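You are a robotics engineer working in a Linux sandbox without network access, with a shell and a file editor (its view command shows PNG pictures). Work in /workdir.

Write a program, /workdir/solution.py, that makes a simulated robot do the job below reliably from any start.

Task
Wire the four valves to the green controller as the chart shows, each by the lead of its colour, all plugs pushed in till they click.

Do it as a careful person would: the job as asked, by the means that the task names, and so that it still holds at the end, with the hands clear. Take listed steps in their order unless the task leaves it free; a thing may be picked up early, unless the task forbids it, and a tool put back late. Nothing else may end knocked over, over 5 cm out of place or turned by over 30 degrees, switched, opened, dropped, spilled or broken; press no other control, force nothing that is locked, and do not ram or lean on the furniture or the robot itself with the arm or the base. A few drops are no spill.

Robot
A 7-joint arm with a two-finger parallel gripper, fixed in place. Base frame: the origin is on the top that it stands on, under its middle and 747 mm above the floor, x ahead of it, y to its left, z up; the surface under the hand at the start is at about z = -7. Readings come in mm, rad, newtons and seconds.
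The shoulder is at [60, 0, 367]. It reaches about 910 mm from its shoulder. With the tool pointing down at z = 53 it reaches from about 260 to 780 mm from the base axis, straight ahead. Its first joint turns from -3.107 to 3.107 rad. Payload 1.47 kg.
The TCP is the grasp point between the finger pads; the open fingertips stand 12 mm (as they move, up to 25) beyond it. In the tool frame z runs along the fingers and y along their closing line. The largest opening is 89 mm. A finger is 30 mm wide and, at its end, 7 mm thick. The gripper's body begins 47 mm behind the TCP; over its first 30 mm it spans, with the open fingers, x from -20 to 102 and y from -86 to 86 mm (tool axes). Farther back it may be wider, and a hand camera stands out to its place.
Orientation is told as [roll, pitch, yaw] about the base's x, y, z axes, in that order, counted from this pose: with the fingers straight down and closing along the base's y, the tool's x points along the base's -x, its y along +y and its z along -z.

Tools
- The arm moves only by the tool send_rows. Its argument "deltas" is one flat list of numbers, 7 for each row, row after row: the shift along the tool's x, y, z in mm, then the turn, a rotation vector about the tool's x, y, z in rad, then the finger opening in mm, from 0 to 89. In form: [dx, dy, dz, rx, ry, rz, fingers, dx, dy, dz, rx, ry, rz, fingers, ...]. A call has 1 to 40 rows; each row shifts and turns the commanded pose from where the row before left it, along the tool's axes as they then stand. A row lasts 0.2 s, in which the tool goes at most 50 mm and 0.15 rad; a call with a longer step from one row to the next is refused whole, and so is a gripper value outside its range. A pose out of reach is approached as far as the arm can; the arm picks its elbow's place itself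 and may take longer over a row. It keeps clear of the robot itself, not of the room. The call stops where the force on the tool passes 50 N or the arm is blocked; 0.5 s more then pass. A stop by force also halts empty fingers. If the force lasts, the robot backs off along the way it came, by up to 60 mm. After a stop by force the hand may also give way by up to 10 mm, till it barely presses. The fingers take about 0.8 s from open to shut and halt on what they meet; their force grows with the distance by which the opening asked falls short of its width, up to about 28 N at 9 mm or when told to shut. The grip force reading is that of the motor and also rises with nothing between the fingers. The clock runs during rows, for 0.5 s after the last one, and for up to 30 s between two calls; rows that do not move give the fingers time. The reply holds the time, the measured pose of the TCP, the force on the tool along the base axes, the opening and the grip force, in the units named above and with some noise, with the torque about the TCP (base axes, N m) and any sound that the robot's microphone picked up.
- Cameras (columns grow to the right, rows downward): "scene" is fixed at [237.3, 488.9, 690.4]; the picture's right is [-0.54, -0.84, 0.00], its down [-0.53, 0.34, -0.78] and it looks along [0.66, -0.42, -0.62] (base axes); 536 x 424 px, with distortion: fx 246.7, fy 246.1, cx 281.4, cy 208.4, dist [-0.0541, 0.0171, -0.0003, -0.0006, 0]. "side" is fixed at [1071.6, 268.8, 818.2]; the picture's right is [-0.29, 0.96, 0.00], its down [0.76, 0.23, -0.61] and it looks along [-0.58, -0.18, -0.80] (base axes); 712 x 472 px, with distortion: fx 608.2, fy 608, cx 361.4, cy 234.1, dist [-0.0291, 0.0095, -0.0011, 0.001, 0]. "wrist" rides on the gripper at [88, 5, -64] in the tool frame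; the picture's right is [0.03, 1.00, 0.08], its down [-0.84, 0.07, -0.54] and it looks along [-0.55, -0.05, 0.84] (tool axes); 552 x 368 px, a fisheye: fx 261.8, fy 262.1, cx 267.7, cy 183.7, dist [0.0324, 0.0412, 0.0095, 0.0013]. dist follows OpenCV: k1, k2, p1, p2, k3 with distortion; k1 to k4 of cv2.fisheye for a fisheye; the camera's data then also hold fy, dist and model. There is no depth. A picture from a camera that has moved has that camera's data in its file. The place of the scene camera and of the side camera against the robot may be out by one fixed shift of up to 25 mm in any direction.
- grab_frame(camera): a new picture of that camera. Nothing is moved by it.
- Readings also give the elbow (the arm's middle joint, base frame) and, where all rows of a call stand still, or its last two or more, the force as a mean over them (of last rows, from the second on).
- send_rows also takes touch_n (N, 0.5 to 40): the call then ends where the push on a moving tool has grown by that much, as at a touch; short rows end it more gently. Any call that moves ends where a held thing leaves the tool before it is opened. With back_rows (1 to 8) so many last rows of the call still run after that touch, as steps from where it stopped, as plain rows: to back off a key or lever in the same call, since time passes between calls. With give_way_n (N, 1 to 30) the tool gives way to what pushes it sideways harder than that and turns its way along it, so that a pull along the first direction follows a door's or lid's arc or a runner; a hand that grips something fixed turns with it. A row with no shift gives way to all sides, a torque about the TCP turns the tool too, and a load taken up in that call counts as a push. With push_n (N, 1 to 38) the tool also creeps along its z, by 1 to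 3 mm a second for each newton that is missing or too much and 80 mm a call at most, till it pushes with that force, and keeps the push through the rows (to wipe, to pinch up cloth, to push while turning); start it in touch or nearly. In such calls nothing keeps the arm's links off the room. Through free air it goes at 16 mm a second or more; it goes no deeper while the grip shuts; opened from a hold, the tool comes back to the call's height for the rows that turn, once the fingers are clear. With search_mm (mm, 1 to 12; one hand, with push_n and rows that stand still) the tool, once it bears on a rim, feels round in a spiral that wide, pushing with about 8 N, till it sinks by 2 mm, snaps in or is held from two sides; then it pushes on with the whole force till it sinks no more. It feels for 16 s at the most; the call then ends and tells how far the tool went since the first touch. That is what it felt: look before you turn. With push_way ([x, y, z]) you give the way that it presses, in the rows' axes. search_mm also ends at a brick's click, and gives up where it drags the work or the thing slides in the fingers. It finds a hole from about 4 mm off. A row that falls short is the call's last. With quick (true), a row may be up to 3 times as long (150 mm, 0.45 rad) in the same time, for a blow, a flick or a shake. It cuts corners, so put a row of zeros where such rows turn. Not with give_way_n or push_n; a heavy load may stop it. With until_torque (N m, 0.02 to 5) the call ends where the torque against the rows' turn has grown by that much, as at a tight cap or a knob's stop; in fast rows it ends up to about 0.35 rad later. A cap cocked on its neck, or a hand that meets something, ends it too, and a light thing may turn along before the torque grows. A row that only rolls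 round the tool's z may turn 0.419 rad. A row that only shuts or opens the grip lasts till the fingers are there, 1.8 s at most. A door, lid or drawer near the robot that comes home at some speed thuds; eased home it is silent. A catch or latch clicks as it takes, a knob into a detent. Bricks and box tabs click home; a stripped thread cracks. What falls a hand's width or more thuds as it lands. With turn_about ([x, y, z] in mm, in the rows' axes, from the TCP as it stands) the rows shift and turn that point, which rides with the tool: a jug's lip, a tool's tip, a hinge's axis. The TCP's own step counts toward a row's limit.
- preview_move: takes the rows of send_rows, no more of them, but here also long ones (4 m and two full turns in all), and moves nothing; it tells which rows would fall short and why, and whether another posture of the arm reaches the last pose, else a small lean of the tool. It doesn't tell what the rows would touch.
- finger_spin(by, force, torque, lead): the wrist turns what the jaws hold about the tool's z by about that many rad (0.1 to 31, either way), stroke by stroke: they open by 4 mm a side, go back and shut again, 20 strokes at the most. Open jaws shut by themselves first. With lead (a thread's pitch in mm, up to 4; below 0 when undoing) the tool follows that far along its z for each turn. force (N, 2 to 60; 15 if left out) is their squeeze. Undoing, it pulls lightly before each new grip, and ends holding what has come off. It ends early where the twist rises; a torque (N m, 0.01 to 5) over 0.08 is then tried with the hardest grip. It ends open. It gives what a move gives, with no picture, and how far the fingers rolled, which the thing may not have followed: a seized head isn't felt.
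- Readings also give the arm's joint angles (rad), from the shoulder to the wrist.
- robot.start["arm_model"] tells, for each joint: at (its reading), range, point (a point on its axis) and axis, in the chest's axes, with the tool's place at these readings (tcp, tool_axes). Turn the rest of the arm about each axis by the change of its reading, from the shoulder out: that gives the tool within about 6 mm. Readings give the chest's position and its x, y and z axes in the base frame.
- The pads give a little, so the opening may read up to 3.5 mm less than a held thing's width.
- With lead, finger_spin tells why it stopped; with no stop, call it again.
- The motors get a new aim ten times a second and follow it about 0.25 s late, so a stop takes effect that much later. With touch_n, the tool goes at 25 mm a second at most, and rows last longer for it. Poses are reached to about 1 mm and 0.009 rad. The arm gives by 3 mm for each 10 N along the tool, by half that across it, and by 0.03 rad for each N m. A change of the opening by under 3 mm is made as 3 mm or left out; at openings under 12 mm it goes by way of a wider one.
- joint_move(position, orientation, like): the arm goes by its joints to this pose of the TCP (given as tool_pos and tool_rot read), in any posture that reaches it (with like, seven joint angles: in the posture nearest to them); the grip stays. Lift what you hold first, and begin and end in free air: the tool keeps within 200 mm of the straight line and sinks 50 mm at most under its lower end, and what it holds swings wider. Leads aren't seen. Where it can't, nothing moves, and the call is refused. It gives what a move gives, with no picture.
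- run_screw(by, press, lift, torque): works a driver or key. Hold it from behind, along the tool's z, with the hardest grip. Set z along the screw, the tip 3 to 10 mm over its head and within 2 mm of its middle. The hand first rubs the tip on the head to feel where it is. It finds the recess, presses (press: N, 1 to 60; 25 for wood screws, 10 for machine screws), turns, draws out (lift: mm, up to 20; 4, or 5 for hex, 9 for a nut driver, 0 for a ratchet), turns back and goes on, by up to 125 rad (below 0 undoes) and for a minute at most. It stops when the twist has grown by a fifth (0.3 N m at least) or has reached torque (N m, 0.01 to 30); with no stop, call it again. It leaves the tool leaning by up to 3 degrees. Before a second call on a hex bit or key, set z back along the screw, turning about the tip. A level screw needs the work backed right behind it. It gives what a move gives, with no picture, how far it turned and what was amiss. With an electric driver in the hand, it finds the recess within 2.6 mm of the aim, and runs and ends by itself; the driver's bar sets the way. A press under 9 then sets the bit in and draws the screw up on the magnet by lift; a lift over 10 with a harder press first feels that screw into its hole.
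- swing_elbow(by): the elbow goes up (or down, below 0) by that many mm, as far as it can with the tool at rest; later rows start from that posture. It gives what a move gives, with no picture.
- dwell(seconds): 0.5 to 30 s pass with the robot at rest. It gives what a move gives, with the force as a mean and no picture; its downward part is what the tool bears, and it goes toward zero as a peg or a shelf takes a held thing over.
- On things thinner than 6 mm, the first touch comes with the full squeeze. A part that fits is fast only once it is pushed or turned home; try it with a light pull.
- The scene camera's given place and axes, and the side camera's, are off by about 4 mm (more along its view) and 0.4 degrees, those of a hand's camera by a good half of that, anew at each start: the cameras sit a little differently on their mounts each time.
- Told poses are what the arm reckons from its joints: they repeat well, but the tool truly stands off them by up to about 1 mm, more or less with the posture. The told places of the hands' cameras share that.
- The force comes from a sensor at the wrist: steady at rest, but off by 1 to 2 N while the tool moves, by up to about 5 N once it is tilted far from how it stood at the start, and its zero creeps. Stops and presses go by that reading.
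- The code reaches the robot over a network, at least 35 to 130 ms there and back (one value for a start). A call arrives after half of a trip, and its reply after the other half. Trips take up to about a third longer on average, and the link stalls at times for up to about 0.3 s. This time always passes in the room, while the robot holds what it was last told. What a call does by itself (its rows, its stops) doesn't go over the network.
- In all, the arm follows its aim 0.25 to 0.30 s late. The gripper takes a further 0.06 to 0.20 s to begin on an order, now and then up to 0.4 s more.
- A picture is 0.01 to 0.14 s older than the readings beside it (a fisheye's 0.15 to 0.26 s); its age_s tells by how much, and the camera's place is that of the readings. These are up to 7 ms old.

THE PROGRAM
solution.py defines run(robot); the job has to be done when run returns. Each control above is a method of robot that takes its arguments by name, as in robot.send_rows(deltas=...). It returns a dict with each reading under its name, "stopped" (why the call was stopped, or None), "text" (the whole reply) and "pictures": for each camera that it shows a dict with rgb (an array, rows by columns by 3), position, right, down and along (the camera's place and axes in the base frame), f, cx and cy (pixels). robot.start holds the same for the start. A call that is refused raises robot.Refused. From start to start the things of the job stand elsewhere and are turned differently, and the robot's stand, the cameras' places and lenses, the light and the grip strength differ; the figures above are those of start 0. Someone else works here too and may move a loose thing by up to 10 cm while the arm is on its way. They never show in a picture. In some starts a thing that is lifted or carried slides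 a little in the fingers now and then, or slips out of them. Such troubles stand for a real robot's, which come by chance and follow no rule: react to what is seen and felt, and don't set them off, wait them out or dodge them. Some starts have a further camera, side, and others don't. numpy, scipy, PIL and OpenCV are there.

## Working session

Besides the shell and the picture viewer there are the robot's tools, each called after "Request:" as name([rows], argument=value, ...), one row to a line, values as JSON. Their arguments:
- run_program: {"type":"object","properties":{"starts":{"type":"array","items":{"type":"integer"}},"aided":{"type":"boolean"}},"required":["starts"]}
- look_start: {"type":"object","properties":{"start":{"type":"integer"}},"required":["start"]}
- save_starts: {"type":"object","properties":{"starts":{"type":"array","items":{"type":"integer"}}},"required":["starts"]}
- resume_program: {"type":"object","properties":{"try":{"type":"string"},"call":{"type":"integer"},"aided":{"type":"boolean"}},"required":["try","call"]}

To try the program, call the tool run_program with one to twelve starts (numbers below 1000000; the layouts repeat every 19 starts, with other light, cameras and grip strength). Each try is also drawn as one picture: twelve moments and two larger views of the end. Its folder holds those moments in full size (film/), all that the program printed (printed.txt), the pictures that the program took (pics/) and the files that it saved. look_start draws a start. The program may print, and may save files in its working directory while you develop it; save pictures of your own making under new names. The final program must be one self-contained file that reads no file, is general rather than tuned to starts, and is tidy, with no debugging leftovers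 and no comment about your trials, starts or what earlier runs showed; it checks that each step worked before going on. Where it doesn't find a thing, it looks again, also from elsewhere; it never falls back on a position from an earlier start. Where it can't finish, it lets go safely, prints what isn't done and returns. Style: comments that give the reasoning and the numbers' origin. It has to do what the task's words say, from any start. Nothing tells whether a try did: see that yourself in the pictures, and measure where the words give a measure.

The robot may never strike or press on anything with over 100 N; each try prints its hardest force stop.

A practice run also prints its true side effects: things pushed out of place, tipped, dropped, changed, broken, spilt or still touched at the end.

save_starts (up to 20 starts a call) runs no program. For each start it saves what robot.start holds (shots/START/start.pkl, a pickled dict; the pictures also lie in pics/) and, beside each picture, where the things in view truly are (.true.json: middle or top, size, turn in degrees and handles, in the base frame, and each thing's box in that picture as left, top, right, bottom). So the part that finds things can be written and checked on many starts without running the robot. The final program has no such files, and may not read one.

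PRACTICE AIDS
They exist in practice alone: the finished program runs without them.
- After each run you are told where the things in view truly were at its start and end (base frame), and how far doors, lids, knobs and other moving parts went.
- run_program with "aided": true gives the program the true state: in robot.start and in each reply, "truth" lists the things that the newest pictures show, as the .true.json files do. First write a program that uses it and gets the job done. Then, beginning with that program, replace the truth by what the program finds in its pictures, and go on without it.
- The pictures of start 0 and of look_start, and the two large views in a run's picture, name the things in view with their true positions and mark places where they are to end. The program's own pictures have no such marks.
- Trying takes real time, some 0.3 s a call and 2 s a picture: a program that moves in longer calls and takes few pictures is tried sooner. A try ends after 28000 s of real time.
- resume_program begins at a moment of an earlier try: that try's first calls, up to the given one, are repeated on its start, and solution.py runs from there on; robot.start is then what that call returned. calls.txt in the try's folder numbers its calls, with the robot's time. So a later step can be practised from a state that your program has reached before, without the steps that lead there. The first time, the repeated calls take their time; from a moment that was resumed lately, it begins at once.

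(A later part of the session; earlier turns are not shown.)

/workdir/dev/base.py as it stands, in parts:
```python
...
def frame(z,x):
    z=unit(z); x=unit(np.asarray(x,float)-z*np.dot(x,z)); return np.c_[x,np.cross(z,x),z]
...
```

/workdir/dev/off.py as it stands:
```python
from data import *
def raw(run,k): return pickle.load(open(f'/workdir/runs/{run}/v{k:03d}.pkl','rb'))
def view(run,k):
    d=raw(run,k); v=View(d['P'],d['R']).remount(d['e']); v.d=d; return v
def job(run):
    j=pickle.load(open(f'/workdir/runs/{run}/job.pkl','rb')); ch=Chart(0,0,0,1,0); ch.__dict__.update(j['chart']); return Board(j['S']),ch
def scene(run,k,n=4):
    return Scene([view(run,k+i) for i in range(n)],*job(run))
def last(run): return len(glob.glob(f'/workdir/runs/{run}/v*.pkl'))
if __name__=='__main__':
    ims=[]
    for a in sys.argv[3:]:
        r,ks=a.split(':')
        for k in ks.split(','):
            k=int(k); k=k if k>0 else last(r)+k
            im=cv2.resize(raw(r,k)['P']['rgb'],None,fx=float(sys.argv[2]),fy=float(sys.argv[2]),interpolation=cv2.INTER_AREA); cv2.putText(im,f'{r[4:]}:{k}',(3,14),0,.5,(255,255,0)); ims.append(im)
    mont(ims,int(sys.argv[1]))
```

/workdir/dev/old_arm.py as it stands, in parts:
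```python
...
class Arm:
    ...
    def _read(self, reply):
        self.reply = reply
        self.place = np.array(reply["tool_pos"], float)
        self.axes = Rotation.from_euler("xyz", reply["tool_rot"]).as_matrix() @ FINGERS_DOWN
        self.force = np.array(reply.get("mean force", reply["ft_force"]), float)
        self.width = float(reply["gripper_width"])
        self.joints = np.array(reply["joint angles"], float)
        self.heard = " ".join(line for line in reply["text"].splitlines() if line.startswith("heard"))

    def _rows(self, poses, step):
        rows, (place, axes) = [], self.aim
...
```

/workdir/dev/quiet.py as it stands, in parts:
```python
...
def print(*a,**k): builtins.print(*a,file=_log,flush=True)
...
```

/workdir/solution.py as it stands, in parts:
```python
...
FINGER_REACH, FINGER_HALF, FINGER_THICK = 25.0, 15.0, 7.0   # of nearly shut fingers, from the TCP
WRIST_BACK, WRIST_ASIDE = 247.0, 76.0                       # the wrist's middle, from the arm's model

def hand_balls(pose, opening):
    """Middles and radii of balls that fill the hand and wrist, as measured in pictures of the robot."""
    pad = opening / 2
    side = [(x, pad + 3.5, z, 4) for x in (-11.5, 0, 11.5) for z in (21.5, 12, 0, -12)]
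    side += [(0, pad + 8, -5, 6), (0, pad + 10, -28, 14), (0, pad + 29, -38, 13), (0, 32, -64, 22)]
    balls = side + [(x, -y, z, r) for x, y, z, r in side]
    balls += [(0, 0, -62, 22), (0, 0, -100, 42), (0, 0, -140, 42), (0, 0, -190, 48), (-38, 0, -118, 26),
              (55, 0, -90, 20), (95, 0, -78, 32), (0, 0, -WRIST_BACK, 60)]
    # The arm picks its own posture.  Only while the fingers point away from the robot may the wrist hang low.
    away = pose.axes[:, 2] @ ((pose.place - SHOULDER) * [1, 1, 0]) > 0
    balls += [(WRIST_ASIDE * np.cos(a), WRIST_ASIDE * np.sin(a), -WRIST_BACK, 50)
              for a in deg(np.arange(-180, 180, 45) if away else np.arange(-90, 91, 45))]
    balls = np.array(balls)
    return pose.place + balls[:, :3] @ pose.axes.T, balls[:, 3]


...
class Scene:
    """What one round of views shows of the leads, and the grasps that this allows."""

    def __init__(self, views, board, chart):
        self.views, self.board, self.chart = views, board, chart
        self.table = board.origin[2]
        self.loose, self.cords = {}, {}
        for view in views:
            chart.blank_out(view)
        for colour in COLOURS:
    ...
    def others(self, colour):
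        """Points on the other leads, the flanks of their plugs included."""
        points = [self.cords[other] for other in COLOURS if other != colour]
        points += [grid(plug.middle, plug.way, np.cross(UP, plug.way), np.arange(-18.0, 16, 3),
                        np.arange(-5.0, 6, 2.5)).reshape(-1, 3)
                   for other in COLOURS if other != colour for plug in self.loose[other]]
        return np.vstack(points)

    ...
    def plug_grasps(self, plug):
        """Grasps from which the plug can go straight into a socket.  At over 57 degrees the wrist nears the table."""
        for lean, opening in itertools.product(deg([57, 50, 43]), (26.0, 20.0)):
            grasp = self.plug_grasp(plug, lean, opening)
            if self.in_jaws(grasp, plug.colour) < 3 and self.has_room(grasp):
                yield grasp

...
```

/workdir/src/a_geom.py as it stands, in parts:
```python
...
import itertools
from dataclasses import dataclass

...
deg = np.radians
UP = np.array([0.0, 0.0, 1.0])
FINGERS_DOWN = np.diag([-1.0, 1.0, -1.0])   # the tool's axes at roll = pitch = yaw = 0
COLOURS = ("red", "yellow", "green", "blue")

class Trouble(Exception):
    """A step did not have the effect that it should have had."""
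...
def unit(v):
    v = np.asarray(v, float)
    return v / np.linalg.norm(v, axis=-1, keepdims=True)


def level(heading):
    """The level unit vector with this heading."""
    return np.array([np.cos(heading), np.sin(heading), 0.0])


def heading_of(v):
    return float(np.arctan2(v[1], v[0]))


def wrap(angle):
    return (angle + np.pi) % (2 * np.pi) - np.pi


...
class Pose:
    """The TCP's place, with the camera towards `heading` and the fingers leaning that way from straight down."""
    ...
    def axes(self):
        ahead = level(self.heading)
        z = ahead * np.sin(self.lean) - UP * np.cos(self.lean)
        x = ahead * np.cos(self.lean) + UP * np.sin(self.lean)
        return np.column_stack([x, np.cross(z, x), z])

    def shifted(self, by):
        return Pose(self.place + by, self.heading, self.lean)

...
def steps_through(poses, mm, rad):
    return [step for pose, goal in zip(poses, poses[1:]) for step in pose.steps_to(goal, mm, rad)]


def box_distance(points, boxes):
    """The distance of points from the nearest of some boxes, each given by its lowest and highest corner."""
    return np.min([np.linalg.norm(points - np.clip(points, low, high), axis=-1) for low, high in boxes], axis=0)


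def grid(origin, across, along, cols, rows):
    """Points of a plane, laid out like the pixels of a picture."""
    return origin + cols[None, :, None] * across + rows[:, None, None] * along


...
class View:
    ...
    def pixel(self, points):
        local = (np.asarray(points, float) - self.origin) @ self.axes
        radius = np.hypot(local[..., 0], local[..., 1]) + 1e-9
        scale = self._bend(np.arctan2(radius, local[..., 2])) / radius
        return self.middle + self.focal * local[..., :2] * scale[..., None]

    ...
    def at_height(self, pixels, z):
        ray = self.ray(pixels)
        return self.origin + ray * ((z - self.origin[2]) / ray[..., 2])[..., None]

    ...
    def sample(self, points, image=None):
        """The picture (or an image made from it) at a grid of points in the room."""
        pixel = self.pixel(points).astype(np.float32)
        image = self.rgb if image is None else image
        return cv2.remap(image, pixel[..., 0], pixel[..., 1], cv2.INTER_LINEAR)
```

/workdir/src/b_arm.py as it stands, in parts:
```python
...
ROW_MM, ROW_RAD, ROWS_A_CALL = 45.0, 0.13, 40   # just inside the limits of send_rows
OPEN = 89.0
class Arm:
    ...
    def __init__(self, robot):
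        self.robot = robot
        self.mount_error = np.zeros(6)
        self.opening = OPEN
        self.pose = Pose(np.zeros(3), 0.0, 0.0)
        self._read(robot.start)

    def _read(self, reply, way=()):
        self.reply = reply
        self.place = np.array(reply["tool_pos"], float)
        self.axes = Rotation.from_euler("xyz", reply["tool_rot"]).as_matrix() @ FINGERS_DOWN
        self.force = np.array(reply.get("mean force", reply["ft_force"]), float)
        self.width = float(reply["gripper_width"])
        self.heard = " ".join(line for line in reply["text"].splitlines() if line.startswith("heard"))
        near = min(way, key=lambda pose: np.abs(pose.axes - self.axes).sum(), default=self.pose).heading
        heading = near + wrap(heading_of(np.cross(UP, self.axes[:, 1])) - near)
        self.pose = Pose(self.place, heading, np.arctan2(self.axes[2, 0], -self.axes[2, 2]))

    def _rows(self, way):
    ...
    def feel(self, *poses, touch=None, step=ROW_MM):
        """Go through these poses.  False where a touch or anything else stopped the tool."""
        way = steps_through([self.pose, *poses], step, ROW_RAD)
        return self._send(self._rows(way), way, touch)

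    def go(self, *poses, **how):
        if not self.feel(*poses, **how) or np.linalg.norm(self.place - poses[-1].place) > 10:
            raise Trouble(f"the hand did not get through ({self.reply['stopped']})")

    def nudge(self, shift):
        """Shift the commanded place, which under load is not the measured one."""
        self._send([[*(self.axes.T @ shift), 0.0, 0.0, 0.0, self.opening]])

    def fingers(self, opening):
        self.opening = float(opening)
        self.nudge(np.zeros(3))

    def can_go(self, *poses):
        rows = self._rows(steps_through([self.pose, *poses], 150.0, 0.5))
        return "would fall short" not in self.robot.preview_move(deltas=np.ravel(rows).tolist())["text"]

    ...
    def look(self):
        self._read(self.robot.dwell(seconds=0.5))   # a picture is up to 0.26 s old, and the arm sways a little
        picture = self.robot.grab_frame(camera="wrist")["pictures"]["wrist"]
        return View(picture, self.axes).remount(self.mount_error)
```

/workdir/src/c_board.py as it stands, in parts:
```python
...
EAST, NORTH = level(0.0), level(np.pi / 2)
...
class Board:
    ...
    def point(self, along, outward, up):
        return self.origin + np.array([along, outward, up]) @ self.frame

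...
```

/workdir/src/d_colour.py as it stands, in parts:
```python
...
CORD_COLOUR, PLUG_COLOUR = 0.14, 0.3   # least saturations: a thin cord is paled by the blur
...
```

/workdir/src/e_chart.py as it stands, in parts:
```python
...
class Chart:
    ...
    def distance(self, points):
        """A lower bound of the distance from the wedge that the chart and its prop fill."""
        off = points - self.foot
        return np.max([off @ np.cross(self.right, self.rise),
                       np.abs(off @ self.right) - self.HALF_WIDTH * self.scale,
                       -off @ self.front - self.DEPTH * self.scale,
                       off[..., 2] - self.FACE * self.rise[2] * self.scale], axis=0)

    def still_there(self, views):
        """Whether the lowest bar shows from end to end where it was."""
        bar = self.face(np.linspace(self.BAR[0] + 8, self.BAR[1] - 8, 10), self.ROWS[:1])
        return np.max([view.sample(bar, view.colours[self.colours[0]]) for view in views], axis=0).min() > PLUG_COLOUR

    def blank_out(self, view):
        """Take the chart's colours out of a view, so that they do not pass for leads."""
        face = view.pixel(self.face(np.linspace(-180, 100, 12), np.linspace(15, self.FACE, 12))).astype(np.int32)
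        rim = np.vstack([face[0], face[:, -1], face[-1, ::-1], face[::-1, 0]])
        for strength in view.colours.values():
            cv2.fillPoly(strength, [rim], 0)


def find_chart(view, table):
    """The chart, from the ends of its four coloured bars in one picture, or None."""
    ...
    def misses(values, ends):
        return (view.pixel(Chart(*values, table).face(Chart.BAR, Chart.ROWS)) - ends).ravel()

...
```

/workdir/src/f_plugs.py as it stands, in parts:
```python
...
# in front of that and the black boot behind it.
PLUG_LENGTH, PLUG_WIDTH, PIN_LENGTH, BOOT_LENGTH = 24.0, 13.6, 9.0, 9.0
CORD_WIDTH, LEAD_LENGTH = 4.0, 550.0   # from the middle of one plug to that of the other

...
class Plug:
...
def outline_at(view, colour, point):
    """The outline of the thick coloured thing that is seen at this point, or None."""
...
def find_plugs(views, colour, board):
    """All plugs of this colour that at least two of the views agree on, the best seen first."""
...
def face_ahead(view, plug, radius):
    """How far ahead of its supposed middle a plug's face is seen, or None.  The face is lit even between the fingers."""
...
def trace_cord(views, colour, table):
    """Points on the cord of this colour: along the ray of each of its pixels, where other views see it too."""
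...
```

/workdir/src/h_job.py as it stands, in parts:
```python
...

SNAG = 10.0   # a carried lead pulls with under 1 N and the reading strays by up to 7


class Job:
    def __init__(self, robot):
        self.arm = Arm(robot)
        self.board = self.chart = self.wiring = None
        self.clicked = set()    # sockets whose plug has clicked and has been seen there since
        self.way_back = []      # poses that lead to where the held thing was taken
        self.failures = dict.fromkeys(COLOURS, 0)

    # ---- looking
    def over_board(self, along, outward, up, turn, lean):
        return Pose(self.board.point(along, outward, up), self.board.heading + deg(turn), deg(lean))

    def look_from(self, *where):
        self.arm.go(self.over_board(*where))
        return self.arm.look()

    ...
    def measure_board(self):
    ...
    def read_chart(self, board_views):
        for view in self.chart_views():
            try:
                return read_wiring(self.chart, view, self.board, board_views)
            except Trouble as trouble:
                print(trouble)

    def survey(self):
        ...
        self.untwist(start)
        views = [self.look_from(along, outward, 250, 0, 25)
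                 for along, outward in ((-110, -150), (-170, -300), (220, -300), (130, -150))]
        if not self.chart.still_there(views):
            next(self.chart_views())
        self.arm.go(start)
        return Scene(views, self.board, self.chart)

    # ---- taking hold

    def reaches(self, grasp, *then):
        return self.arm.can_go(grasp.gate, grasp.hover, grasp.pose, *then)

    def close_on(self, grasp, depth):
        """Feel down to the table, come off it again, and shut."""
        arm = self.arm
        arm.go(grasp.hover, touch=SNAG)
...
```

```bash
cd /workdir; python3 - <<'E'
s=open('src/f_plugs.py').read()
s=s.replace("4.0, 550.0","4.0, 570.0")
open('src/f_plugs.py','w').write(s)
s=open('src/e_chart.py').read()
s=s.replace("self.BAR[0] + 8, self.BAR[1] - 8","self.BAR[0] + 15, self.BAR[1] - 15").replace("self.ROWS[:1])","self.ROWS[0] + np.arange(-4, 5, 2))")
s=s.replace("for view in views], axis=0).min()","for view in views], axis=(0, 1)).min()")
open('src/e_chart.py','w').write(s)
s=open('src/b_arm.py').read()
s=s.replace('''        self.heard = " ".join(line for line in reply["text"].splitlines() if line.startswith("heard"))
''','''        self.joints = np.array(reply["joint angles"], float)
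        self.heard = " ".join(line for line in reply["text"].splitlines() if line.startswith("heard"))
        self.clicks += "snap" in self.heard or "click" in self.heard
''').replace('''        self.opening = OPEN
''','''        self.opening = OPEN
        self.clicks = 0
''')
s=s.replace('''        rows = self._rows(steps_through([self.pose, *poses], 150.0, 0.5))
        return "would fall short" not in self.robot.preview_move(deltas=np.ravel(rows).tolist())["text"]''','''        """The preview is asked in rows as fine as it takes: in long ones it may find a posture that the arm misses."""
        ways = (steps_through([self.pose, *poses], ROW_MM * times, ROW_RAD * times) for times in itertools.count(1))
        rows = self._rows(next(way for way in ways if len(way) <= ROWS_A_CALL))
        return "would fall short" not in self.robot.preview_move(deltas=np.ravel(rows).tolist())["text"]''')
s=s.replace('''        self.opening = float(opening)
''','''        self.opening = min(float(opening), OPEN)
''')
open('src/b_arm.py','w').write(s)
E
cat > src/g_plan.py <<'E'
# ---------------------------------------------------------------- planning

SHOULDER = np.array([60.0, 0.0, 0.0])
# Boxes round the robot's foot, its stand and its first link.
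STAND = np.array([[(-125, -125, -20), (125, 125, 60)], [(-200, -130, 60), (137, 215, 100)],
                  [(-10, -70, 100), (130, 70, 430)]])
FINGER_REACH, FINGER_HALF, FINGER_THICK = 25.0, 15.0, 7.0   # of nearly shut fingers, from the TCP
WRIST_BACK, WRIST_ASIDE = 247.0, 76.0                       # the wrist's middle, from the arm's model


def hand_balls(pose, opening):
    """Middles and radii of balls that fill the hand and wrist, as measured in pictures of the robot."""
    pad = opening / 2
    side = [(x, pad + 3.5, z, 4) for x in (-11.5, 0, 11.5) for z in (21.5, 12, 0, -12)]
    side += [(x, pad + y, z, r) for x in (-7, 7) for y, z, r in ((8, -5, 6), (11, -21, 9), (26, -36, 10), (38, -46, 12))]
    side += [(0, 32, -64, 22)]
    balls = side + [(x, -y, z, r) for x, y, z, r in side]
    balls += [(0, 0, -62, 22), (0, 0, -100, 42), (0, 0, -140, 42), (0, 0, -190, 48), (-38, 0, -118, 26),
              (55, 0, -90, 20), (95, 0, -78, 32), (0, 0, -WRIST_BACK, 60)]
    # The arm picks its own posture.  Only while the fingers point away from the robot may the wrist hang low.
    away = pose.axes[:, 2] @ ((pose.place - SHOULDER) * FLAT) > 0
    balls += [(WRIST_ASIDE * np.cos(a), WRIST_ASIDE * np.sin(a), -WRIST_BACK, 50)
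              for a in deg(np.arange(-180, 180, 45) if away else np.arange(-90, 91, 45))]
    balls = np.array(balls)
    return pose.place + balls[:, :3] @ pose.axes.T, balls[:, 3]


def within_reach(place, z):
    """The nearest place at this height that the upright hand reaches with ease (its limits are 200 and 720 mm)."""
    out = (place - SHOULDER) * FLAT
    return SHOULDER + unit(out) * np.clip(np.linalg.norm(out), 290, 620) + z * UP


def untwisted(heading):
    """This heading, counted the short way round from the board.  A plug that keeps to that leaves its cord untwisted."""
    return np.pi / 2 + wrap(heading - np.pi / 2)


@dataclass
class Grasp:
    corner: np.ndarray   # where the fingers' lowest edge comes
    heading: float
    lean: float
    opening: float
    side: int = 0        # along the closing line, from where the hand comes and to where it leaves

    @property
    def pose(self):
        pose = Pose(self.corner, self.heading, self.lean)
        return pose.shifted(-pose.axes @ [-FINGER_HALF * np.sign(self.lean), 0, FINGER_REACH])

    @property
    def way_out(self):
        """Just clear of lying plugs; aside, so that the camera sees past the fingers; upright above all cords."""
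        pose = self.pose
        gate = within_reach(pose.place - 130 * np.sin(self.lean) * level(self.heading), max(pose.place[2] + 60, 190))
        return [pose.shifted(18 * UP), pose.shifted(55 * UP + 40 * self.side * pose.axes[:, 1]),
                Pose(gate, self.heading, 0.0)]


class Scene:
    """What one round of views shows of the leads, and the grasps that this allows."""

    def __init__(self, views, board, chart):
        self.views, self.board, self.chart = views, board, chart
        self.table, self.radius = board.origin[2], PLUG_WIDTH * board.scale / 2
        self.loose, self.cords = {}, {}
        for view in views:
            chart.blank_out(view)
        for colour in COLOURS:
            plugs = find_plugs(views, colour, board)
            self.loose[colour] = [self._settled(plug) for plug in plugs if self._lies_free(plug)][:2]
            cord = trace_cord(views, colour, self.table)
            self.cords[colour] = cord[board.distance(cord) > 4] if colour == "green" else cord   # the board is partly green

    def _lies_free(self, plug):
        return self.board.distance(plug.middle) > 2 and plug.middle[2] < self.table + 50

    def _settled(self, plug):
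        """Lit from above, a plug seems about 1.5 mm higher than it is.  One that is hardly raised lies flat."""
        raised = plug.middle[2] - self.table - self.radius
        if raised < 4:
            return Plug(plug.colour, plug.middle - raised * UP, unit(plug.way * FLAT))
        return Plug(plug.colour, plug.middle - 1.5 * UP, plug.way)

    def others(self, colour):
        """Points on the other leads, the flanks of their plugs included."""
        points = [self.cords[other] for other in COLOURS if other != colour]
        points += [grid(plug.middle, plug.way, np.cross(UP, plug.way), np.arange(-18.0, 19, 3),
                        np.arange(-5.0, 6, 2.5)).reshape(-1, 3)
                   for other in COLOURS if other != colour for plug in self.loose[other]]
        return np.vstack(points)

    def clearance(self, pose, opening):
        """The hand's distance from all that is hard."""
        middles, radii = hand_balls(pose, opening)
        plugs = [(socket - 10, socket + [10, 10, 50]) for socket in self.board.sockets]
        return np.min(np.min([self.board.distance(middles), box_distance(middles, [*STAND, *plugs]),
                              self.chart.distance(middles) - 8], axis=0) - radii)   # the chart is known to 7 mm

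    def has_room(self, grasp):
        return (self.clearance(grasp.pose, grasp.opening) > 2 and
                all(self.clearance(pose, PLUG_WIDTH) > 4 for pose in steps_through(grasp.way_out, 20.0, 0.2)))

    def brushes_loop(self, grasp, colour):
        """Whether the hand would meet a finished lead: these stand out from the board in loops, well off the table."""
        points = self.others(colour)
        loops = cKDTree(points[points[:, 2] > self.table + 25])
        balls = (hand_balls(pose, PLUG_WIDTH) for pose in steps_through([grasp.pose, *grasp.way_out], 20.0, 0.2))
        return any(loops.query_ball_point(middles, radii, return_length=True).max() > 5 for middles, radii in balls)

    def jaws_clear(self, grasp, colour):
        """Whether the fingers would neither land on nor close over another lead, or another part of this one."""
        pose, own = grasp.pose, self.cords[colour]
        own = own[np.abs((own - pose.place) @ pose.axes[:, 1]) > self.radius]
        points = np.vstack([self.others(colour), own]) - pose.place
        local = (points - np.arange(0.0, 19, 6)[:, None, None] * UP) @ pose.axes
        reach = np.array([FINGER_HALF, grasp.opening / 2 + FINGER_THICK, FINGER_REACH]) + CORD_WIDTH / 2
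        return (np.all(np.abs(local) < reach, axis=2) & (local[..., 2] > -10)).any(0).sum() < 3

    def usable(self, grasps, colour, choosy):
        for grasp in grasps:
            away = -1 if grasp.pose.axes[:, 1] @ self.board.outward > 0 else 1
            sides = (replace(grasp, side=side) for side in (away, -away) if self.jaws_clear(grasp, colour))
            yield from itertools.islice((g for g in sides if self.has_room(g)
                                         and not (choosy and self.brushes_loop(g, colour))), 1)

    def plug_grasp(self, plug, lean, opening, side=0):
        """The fingers' leading corner stays 2.5 mm behind the plug's face, or it would land on the socket first."""
        slant = np.pi / 2 - lean + np.arcsin(plug.way[2])
        back = 2 * FINGER_HALF * np.sin(slant) + 2.5 - PLUG_LENGTH * self.board.scale / 2
        return Grasp(plug.middle - back * plug.way - self.radius * UP, untwisted(heading_of(plug.way)), lean, opening, side)

    def plug_grasps(self, plug, choosy):
        """Grasps from which the plug can go straight into a socket.  At over 57 degrees the wrist nears the table."""
        leans = deg([57, 50, 43]) if abs(plug.way[2]) < 0.25 else []
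        return self.usable((self.plug_grasp(plug, lean, 2 * self.radius + play) for lean in leans for play in (12, 7)),
                           plug.colour, choosy)

    def follow_cord(self, colour, place, way):
        """Step along a cord: the places on it, each with the way onward and the length up to there."""
        cord, length = self.cords[colour], 0.0
        while length < LEAD_LENGTH:
            far = np.linalg.norm(cord - place, axis=1)
            onward = (far > 10) & (far < 60) & ((cord - place) @ way > 0.4 * far)   # also across a gap
            if not onward.any():
                return
            nearest = cord[onward][far[onward].argmin()]
            further = np.median(cord[onward & (np.linalg.norm(cord - nearest, axis=1) < 9)], axis=0)
            length += np.linalg.norm(further - place)
            place, way = further, unit(further - place)
            yield place, way, length

    def holds_behind(self, plug):
        """Places on the cord behind a plug, each with the cord's way towards the plug and its length to it."""
        boot = PLUG_LENGTH / 2 + BOOT_LENGTH
        return [(place, -way, boot + length)
                for place, way, length in self.follow_cord(plug.colour, plug.middle - boot * plug.way, -plug.way)
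                if FINGER_HALF < length < 280]

    def holds_beyond(self, plug):
        """The same for the lead's other plug, if that is not seen lying free."""
        steps = self.follow_cord(plug.colour, plug.middle - PLUG_LENGTH * plug.way, -plug.way)
        return [(place, way, LEAD_LENGTH - PLUG_LENGTH - length) for place, way, length in steps
                if 160 < length < LEAD_LENGTH - 80][::-1]

    def cord_grasps(self, colour, place, way, choosy):
        """Grasps across the cord, with the camera at either side; the leaning ones reach further."""
        corner = place * FLAT + max(place[2] - 12, self.table) * UP
        hands = deg([(0, 0), (180, 0), (0, 25), (180, -25), (0, 50)]) if abs(way[2]) < 0.8 else []
        return self.usable((Grasp(corner, untwisted(heading_of(way) + turn), lean, 16.0) for turn, lean in hands),
                           colour, choosy)

    def free_places(self, colour, near, way, tether):
        """Where a plug could be laid for a good grasp, the best first.  `tether` is its other end, if that is fast."""
        others, rated = cKDTree(self.others(colour) * FLAT), []
        for along, outward in itertools.product([-230, -190, -150, -110, 110, 150, 190, 230, 270], range(-140, -340, -20)):
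            plug = Plug(colour, self.board.point(along, outward, self.radius), np.sign(along) * self.board.along)
            grasp = self.plug_grasp(plug, deg(50), 26.0)
            room = self.clearance(grasp.pose, grasp.opening)
            if room > 5 and (tether is None or np.linalg.norm(plug.middle - tether) < 0.75 * LEAD_LENGTH):
                free = others.query(plug.middle * FLAT - np.outer([0, 20, 40], plug.way))[0].min()
                effort = np.linalg.norm(plug.middle - near) + 150 * np.linalg.norm(plug.way - way)
                rated.append((effort + 200 * self.brushes_loop(grasp, colour) - 10 * min(free, 35) - 6 * min(room, 40), plug))
        return [plug for _, plug in sorted(rated, key=lambda entry: entry[0])]


E
python3 - <<'E'
s=open('src/a_geom.py').read()
s=s.replace("UP = np.array([0.0, 0.0, 1.0])\n","UP = np.array([0.0, 0.0, 1.0])\nFLAT = 1 - UP                               # times a vector, its level part\n").replace("import dataclass","import dataclass, replace")
open('src/a_geom.py','w').write(s)
s=open('src/h_job.py').read()
i=s.index("    # ---- taking hold")
s=s[:i]+'''    def seen_seated(self, views, index):
        colour = next(colour for colour, sockets in self.wiring.items() if index in sockets)
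        body = self.board.sockets[index] + np.outer([5.0, 12.0, 19.0], UP)[None]
        return sum(view.sample(body, view.colours[colour]).min() > PLUG_COLOUR for view in views)

    def check_seats(self):
        """Look at all sockets from the labels' side, where no cord hangs before them."""
        self.arm.go(self.over_board(0, -60, 250, 0, 0))
        views = [self.look_from(along, 20, 210, 20, -30) for along in (-190, -70, 40, 130)]
        self.arm.go(self.over_board(0, -60, 280, 0, 0))
        self.clicked = {index for index in self.clicked if self.seen_seated(views, index) >= 2}

    # ---- taking hold and letting go

    def reaches(self, grasp, *then):
        return self.arm.can_go(*grasp.way_out[::-1], grasp.pose, *then)

    def approach(self, grasp):
        """Come down with shut fingers, so that no loop of cord gets between them, and look."""
        _, hover, gate = grasp.way_out
        self.arm.opening = 0.0
        self.arm.go(gate)
        self.arm.go(hover, step=15)
        return self.arm.look()

    def close_on(self, grasp, depth):
        """Feel down to the table, come off it again, and shut.  Tells how much higher than thought the table was."""
        arm = self.arm
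        self.way_out = grasp.way_out
        arm.go(grasp.way_out[0], touch=SNAG)
        arm.fingers(grasp.opening)
        touched = not arm.feel(grasp.pose.shifted(5 * UP), grasp.pose.shifted(-3 * UP), touch=4, step=2)
        higher = arm.place[2] - grasp.pose.place[2] if touched else 0.0
        if higher > depth:
            raise Trouble("a finger landed on something")
        arm.nudge(0.8 * UP)
        self.way_back = [arm.pose.shifted(3 * UP)]
        arm.fingers(0)
        print("  closed", round(higher, 1), arm.width)
        return higher

    def carry(self, *poses):
        for pose in poses:
            self.arm.go(pose, touch=SNAG)
            self.way_back.insert(0, pose)

    def let_go(self):
        """Lay down what is still held where it was taken, and lift the hand clear."""
        arm = self.arm
        if self.way_back and arm.width > 1:
            arm.feel(*self.way_back, touch=2 * SNAG)
        arm.fingers(max(arm.opening, arm.width + 6, 16))
        if self.way_out and np.linalg.norm(arm.place - self.way_out[0].place) < 25:
            arm.feel(*self.way_out[:2], touch=SNAG)
        self.way_back = self.way_out = []
        if arm.place[2] < 170:
            above = arm.pose.shifted(30 * UP)
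            arm.feel(above, Pose(within_reach(arm.place, 200), above.heading, 0.0), touch=2 * SNAG)

    def take_plug(self, scene, plug, grasp):
        """Take the plug, and tell how it sits in the tool frame."""
        arm = self.arm
        view = self.approach(grasp)
        outline = outline_at(view, plug.colour, plug.middle)
        if outline is None:
            raise Trouble(f"the {plug.colour} plug is no longer where it was seen")
        middle = view.at_height(view.pixel(view.origin + outline.ray), plug.middle[2])
        across = unit(np.cross(outline.ray, outline.way) * FLAT)
        way = unit(plug.way - (plug.way @ across) * across)
        print("  close", middle - plug.middle, np.degrees(heading_of(way) - heading_of(plug.way)).round(1), way[2].round(2))
        if np.linalg.norm(middle - plug.middle) > 8 or way @ plug.way < 0.96:
            raise Trouble(f"the {plug.colour} plug has moved")
        higher = self.close_on(scene.plug_grasp(Plug(plug.colour, middle, way), grasp.lean, grasp.opening, grasp.side),
                               scene.radius - 2.5)
        if abs(arm.width - 2 * scene.radius) > 1.5:
            raise Trouble(f"the fingers closed to {arm.width:.1f} mm, which is not just a plug")
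        middle = middle + (higher if abs(higher) < 2 else 0) * UP   # any more is a cord under a finger
        return Plug(plug.colour, (middle - arm.place) @ arm.axes * [1, 0, 1], unit(way @ arm.axes * [1, 0, 1]))

    def look_at_held(self, held):
        """The held plug, moved along itself to where the camera sees it."""
        arm, scale = self.arm, self.board.scale
        view = arm.look()
        face = face_ahead(view, Plug(held.colour, arm.place + arm.axes @ held.middle, arm.axes @ held.way),
                          PLUG_WIDTH * scale / 2)
        print("  in hand", face and round(face - PLUG_LENGTH * scale / 2, 1), arm.width)
        if face is None or abs(face - PLUG_LENGTH * scale / 2) > 7 or arm.width < PLUG_WIDTH * scale - 2:
            raise Trouble(f"the {held.colour} plug has slipped in the fingers")
        return replace(held, middle=held.middle + (face - PLUG_LENGTH * scale / 2) * held.way)

    # ---- moving a plug to a better place

    def lay_ways(self, scene, colour, holds, choosy):
        """Grasps on the cord, each with a way that lifts the plug, swings it over a free place and draws it out there."""
        tether = next((self.board.sockets[i] + 50 * UP for i in self.wiring[colour] if i in self.clicked), None)
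        places = []
        for place, way, length in holds:
            for grasp in scene.cord_grasps(colour, place, way, choosy):
                places = places or scene.free_places(colour, place + length * way, way, tether)[:12]
                for plug in places:
                    turn = untwisted(heading_of(plug.way)) - untwisted(heading_of(way))
                    drop = Grasp(plug.middle - length * plug.way, grasp.heading + turn, grasp.lean / 2, grasp.opening)
                    lift = (20 + 0.7 * length) * UP
                    poses = [grasp.pose.shifted(np.maximum(lift - (place[2] - scene.table) * UP, 0)),
                             drop.pose.shifted(lift + 0.5 * length * plug.way), drop.pose]
                    taut = tether is not None and any(np.linalg.norm(pose.place - tether) > LEAD_LENGTH - 90 - length
                                                      for pose in poses[1:])
                    if not taut and scene.has_room(drop) and all(scene.clearance(pose, CORD_WIDTH) > 4
                                                                 for pose in steps_through(poses, 20.0, 0.2)):
                        yield place, grasp, poses, drop
                        break

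    def lay_out(self, scene, colour, holds, choosy):
        arm = self.arm
        for place, grasp, poses, drop in self.lay_ways(scene, colour, holds, choosy):
            if self.reaches(grasp, *poses):
                break
        else:
            return False
        print("lay out", colour, place.round(), np.degrees([grasp.heading, grasp.lean, drop.heading]).round(), drop.corner.round(), choosy)
        view = self.approach(grasp)
        steps = np.arange(-4.0, 5)
        if view.sample(grid(place, EAST, NORTH, steps, steps), view.colours[colour]).max() < PLUG_COLOUR:
            raise Trouble(f"the {colour} cord is no longer where it was seen")
        self.close_on(grasp, CORD_WIDTH - 1.5)
        if not 1 < arm.width < 1.4 * CORD_WIDTH:
            raise Trouble(f"the fingers closed to {arm.width:.1f} mm, which is not one cord")
        self.carry(*poses)
        self.way_back, self.way_out = [], drop.way_out
        self.let_go()
        return True

    # ---- plugging in

    def way_to_socket(self, held, grasp, index):
        """The pose in which the held plug's face rests on the socket, and the way to above it."""
        arm, board = self.arm, self.board
        socket, gate = board.sockets[index], grasp.way_out[2]
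        face = held.middle + held.way * PLUG_LENGTH * board.scale / 2
        stage = within_reach(socket - 120 * board.outward, gate.place[2])
        # A wrist that has rolled over to lean far out has to roll back as it rights itself; one that has not, must not.
        early = deg([35, 0] if arm.joints[4] > 1.5 else [0, 35])
        for turn, first in itertools.product(deg([0, 20, 35, 50, -20]), early):
            seat = Pose(socket, board.heading + turn, -np.arctan2(held.way[0], held.way[2]))
            seat = seat.shifted(-seat.axes @ face)
            way = [Pose(gate.place - 40 * UP, gate.heading + first, grasp.lean / 3), Pose(stage, seat.heading, 0.0),
                   seat.shifted(30 * UP)]
            if arm.can_go(*way, seat.shifted(-10 * UP), seat.shifted(-(BACK_OFF + 10) * seat.axes[:, 2])):
                print("  turn", np.degrees([turn, first]))
                return seat, way
        raise Trouble("no way to the socket was found")

    def press(self, goal, most):
        """Push straight down, step by step, till it clicks.  False where the plug stands on something hard."""
        arm = self.arm
        rest, clicks, bearing = arm.force, arm.clicks, arm.place[2]
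        sinks = True
        for _ in range(30):
            load = arm.force - rest
            print("   push", arm.place - goal, load, arm.width, arm.heard)
            if load[2] < 4:
                bearing = arm.place[2]
            # In a socket the force grows by 2 to 6 N for each mm; on its rim the tool stops dead.
            sinks = load[2] < 10 or bearing - arm.place[2] > 0.7
            if (arm.clicks > clicks or load[2] > most or arm.place[2] < goal[2] - 2 or arm.reply["stopped"]
                    or np.linalg.norm((arm.place - goal) * FLAT) > 5 or (not sinks and most < HARDEST_PUSH)):
                break
            arm.nudge(0.15 * load * FLAT - 1.5 * UP)   # sideways, the arm gives by 0.15 mm for each N
        if arm.clicks > clicks:
            arm.nudge(-1.5 * UP)
        for _ in range(4):
            if arm.force[2] - rest[2] > 4:
                arm.nudge((arm.force - rest) * [0.15, 0.15, 0.35])
        return sinks or arm.clicks > clicks

    def insert(self, seat):
        """Push the held plug in.  The socket's mouth takes a pin that is up to 2 mm off; else feel around."""
        arm = self.arm
        ahead, aside = level(seat.heading), seat.axes[:, 1]
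        # The pads centre the plug between them, so it is mostly off in the other direction.
        for a, b in ((0, 0), (3, 0), (-3, 0), (1.5, 2.6), (-1.5, -2.6), (-1.5, 2.6), (1.5, -2.6), (6, 0), (-6, 0)):
            goal = seat.shifted(a * ahead + b * aside)
            above = goal.shifted((PIN_LENGTH + 6) * UP)
            arm.go(above, touch=SNAG)
            arm.feel(goal.shifted((PIN_LENGTH + 1) * UP), touch=2, step=2)
            if self.press(goal.place, GRIP_HOLDS):
                return
            arm.go(above, step=5)
        raise Trouble("the pin does not go into the socket")

    def press_by_shoulder(self, index, heading):
        """With the fingertips on the plug's back, either side of its boot, the push does not hang on friction."""
        arm = self.arm
        goal = Pose(self.board.sockets[index] + (PLUG_LENGTH * self.board.scale + FINGER_REACH) * UP, heading, 0.0)
        above = goal.shifted((PIN_LENGTH + 2) * UP)
        arm.go(above, touch=SNAG)
        arm.fingers(BOOT_WIDTH + 1)
        print("  shoulder")
        arm.look()
        self.press(goal.place, HARDEST_PUSH)
        arm.go(above, step=5)
        arm.fingers(PLUG_WIDTH + 7)

    def plug_in(self, scene, plug, grasp, index):
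        arm = self.arm
        print("plug in", plug.colour, index, plug.middle.round(), np.degrees([grasp.heading, grasp.lean]).round(), round(grasp.opening), grasp.side)
        held = self.take_plug(scene, plug, grasp)
        self.carry(*grasp.way_out[:2])
        held = self.look_at_held(held)
        seat, way = self.way_to_socket(held, grasp, index)
        self.carry(*way)
        seat = seat.shifted(seat.axes @ (held.middle - self.look_at_held(held).middle))
        print("  held centre", held.middle + 4.5 * self.board.scale * held.way)
        clicks = arm.clicks
        self.insert(seat)
        self.way_back = []
        arm.fingers(arm.width + 7)
        if arm.clicks == clicks:
            self.press_by_shoulder(index, seat.heading)
        if arm.clicks > clicks:
            self.clicked.add(index)
        back = seat.shifted(-BACK_OFF * seat.axes[:, 2])
        arm.go(back, touch=SNAG)
        arm.go(Pose(within_reach(back.place, 240), seat.heading, 0.0), step=15)
        if index not in self.clicked:
            raise Trouble(f"the {plug.colour} plug did not click")

    # ---- the whole job

    def open_sockets(self, colour):
        return [index for index in self.wiring[colour] if index not in self.clicked]

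    def pairs(self, scene, colour):
        """The lead's loose plugs, each with its socket; first the one that drags the other least."""
        board, sockets = self.board, self.open_sockets(colour)
        plugs = sorted(scene.loose[colour][:len(sockets)], key=lambda plug: plug.middle @ board.along)
        if len(plugs) < 2:
            return [(plug, min(sockets, key=lambda i: np.linalg.norm(board.sockets[i] - plug.middle))) for plug in plugs]
        spans = [np.linalg.norm(board.sockets[i] - other.middle) for i, other in zip(sockets, plugs[::-1])]
        return [(plugs[i], sockets[i]) for i in np.argsort(spans)]

    def work_on(self, scene, colour):
        """Plug in one end of this lead, or lay it where that can be done.  False if it can't be taken anywhere."""
        pairs = self.pairs(scene, colour)
        for choosy in (True, False) if self.tries[colour] < 2 else (False,):
            for plug, index in pairs[:1] if choosy else pairs:
                # After two grasps that came to nothing, the plug is laid anew.
                grasps = scene.plug_grasps(plug, choosy) if self.misses[colour] < 2 else []
                for grasp in filter(self.reaches, grasps):
                    self.misses[colour] += 1
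                    self.plug_in(scene, plug, grasp, index)
                    return True
                self.misses[colour] = 0
                if self.lay_out(scene, colour, scene.holds_behind(plug), choosy):
                    return True
        if len(pairs) == len(self.open_sockets(colour)):
            return False
        ends = scene.loose[colour] + [Plug(colour, self.board.sockets[i] + PLUG_LENGTH / 2 * UP, -UP)
                                      for i in self.wiring[colour] if i in self.clicked]
        return any(self.lay_out(scene, colour, scene.holds_beyond(end), False) for end in ends)

    def do(self):
        self.wiring = self.read_chart(self.measure_board())
        order = []
        for _ in range(MOST_ROUNDS):
            scene = self.survey()
            # Finished leads loop out over the table, so the plugs that lie nearest to the board go first.
            order = order or sorted(COLOURS, key=lambda colour: min(
                (self.board.distance(plug.middle) for plug in scene.loose[colour]), default=np.inf))
            before = len(self.clicked)
            for colour in sorted(filter(self.open_sockets, order), key=lambda colour: self.tries[colour] // 4):
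                try:
                    if self.work_on(scene, colour):
                        break
                    print("no way to take", colour)
                except Trouble as trouble:
                    print("TROUBLE", trouble)
                    self.let_go()
                    break
                finally:
                    self.tries[colour] += 1
            if len(self.clicked) > before:
                self.tries[colour] = self.misses[colour] = 0
            if len(self.clicked) == len(self.board.sockets):
                self.check_seats()
            if all(self.tries[colour] >= MOST_TRIES for colour in filter(self.open_sockets, COLOURS)):
                return


def run(robot):
    job = Job(robot)
    try:
        job.do()
    except (Trouble, robot.Refused) as trouble:
        print("GAVE UP", trouble)
        job.let_go()
    print("DONE", sorted(job.clicked))
'''
s=s.replace("SNAG = 10.0   # a carried lead pulls with under 1 N and the reading strays by up to 7\n","""SNAG = 5.0            # a carried lead pulls with under 1 N, and the reading strays by about 2
GRIP_HOLDS = 17.0     # a plug starts to slide between the pads at about 20 N
HARDEST_PUSH = 40.0   # push fits take up to about 35 N
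BACK_OFF = 60.0       # along the fingers, till a seated plug's cord is out from between them
MOST_ROUNDS, MOST_TRIES = 24, 5
""")
s=s.replace("        self.failures = dict.fromkeys(COLOURS, 0)\n","""        self.way_out = []       # and those that lead up from there
        self.tries = dict.fromkeys(COLOURS, 0)    # rounds spent on each lead since its last click
        self.misses = dict.fromkeys(COLOURS, 0)   # grasps of its plug since that was last laid out
""")
open('src/h_job.py','w').write(s)
s=open('src/f_plugs.py').read()
s=s.replace("PIN_LENGTH, BOOT_LENGTH = 24.0, 13.6, 9.0, 9.0","PIN_LENGTH, BOOT_LENGTH, BOOT_WIDTH = 24.0, 13.6, 9.0, 9.0, 7.5")
open('src/f_plugs.py','w').write(s)
E
cd dev; cat > plan_all.py <<'E'
from off import *
import time
D=load()
for i,d in D.items():
    B=d['B']; sc=Scene([d['V'][n] for n in ('s0','s1','s2')],B,find_chart(d['V']['c0'],B.origin[2])); s=''; t0=time.time()
    J=Job.__new__(Job); J.board=B; J.wiring={'green':[2,6],'yellow':[0,3],'blue':[4,7],'red':[1,5]}; J.clicked=set()
    for c in COLOURS:
        for p in sc.loose[c]:
            g=next(sc.plug_grasps(p,True),None)
            if g is None:
                w=next(J.lay_ways(sc,c,sc.holds_behind(p),True),None)
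                s+=f' {c[0]}{B.local(p.middle)[:2].round()}'+(f'L{np.linalg.norm(w[0]-p.middle):.0f}>{B.local(w[3].corner)[:2].round()}' if w else 'NONE')
    print(i,s.replace('.','').replace('[ ','['),round(time.time()-t0,1))
E
python3 plan_all.py
```

```text
0  r[337 -218]L91>[177 -180] y[-302 -134]L49>[-180 -220] g[337 -240]L96>[174 -200] 0.5
1  y[-267 -119]L51>[-178 -220] y[266 -111]L65>[204 -180] g[-319 -252]L79>[-149 -220] b[314 -293]L89>[178 -180] 0.5
2  r[-146 -116]L106>[-44 -180] g[-179 -210]L36>[-154 -180] b[-283 -269]L46>[-183 -180] 0.4
3  r[-189 -175]L79>[-69 -200] y[226 -147]L50>[180 -300] b[-240 -292]L48>[-101 -220] 0.5
4  y[-278 -103]L49>[-180 -200] g[-320 -120]NONE b[379 -254]L36>[233 -180] 0.3
5  r[175 -218]L47>[182 -180] b[179 -264]L46>[182 -260] 0.3
6  r[-157 -109]L36>[-154 -240] y[139 -112]L49>[ 60 -160] y[-351  -75]L79>[-150 -240] b[153 -261]L49>[100 -280] 0.7
7  y[226 -109]L62>[ 46 -200] y[-280 -189]L57>[-123 -240] g[-263 -210]L48>[-141 -220] 0.5
8  y[-319 -134]L50>[-180 -240] y[220 -114]L48>[181 -240] g[384 -109]L48>[222 -220] 0.5
9  r[194 -125]L174>[ 52 -180] y[-202 -113]L51>[-139 -160] y[338 -94]NONE b[208 -208]L50>[180 -200] b[-329 -312]L248>[ 66 -160] 0.9
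10  r[214 -164]NONE r[-324 -129]L49>[-141 -160] y[-212 -128]L49>[-140 -180] b[260 -301]L222>[ 45 -220] b[-254 -147]L46>[-182 -180] 0.7
11  g[321 -224]L36>[234 -200] g[-210 -106]L49>[-100 -240] b[-182 -280]L48>[-141 -240] 0.4
12  r[-300 -216]L49>[-180 -180] y[-210 -146]L50>[-179 -180] 0.3
13  y[-208 -169]L48>[-101 -200] y[321 -104]L60>[169 -200] 0.3
14  r[-161 -105]L48>[-101 -200] r[349 -147]NONE y[257 -110]L103>[119 -180] 0.4
16  y[-335  -96]L62>[-166 -180] y[187 -112]L165>[-19 -240] b[-181 -284]L48>[-141 -280] 0.6
17  r[315 -101]L93>[176 -160] y[-229 -125]L49>[-180 -180] b[201 -295]L36>[194 -260] 0.4
18  r[-152 -118]L158>[ 16 -200] r[363 -87]L209>[ 58 -220] g[-290 -287]L50>[-100 -200] b[326 -108]L50>[219 -220] 0.8
```

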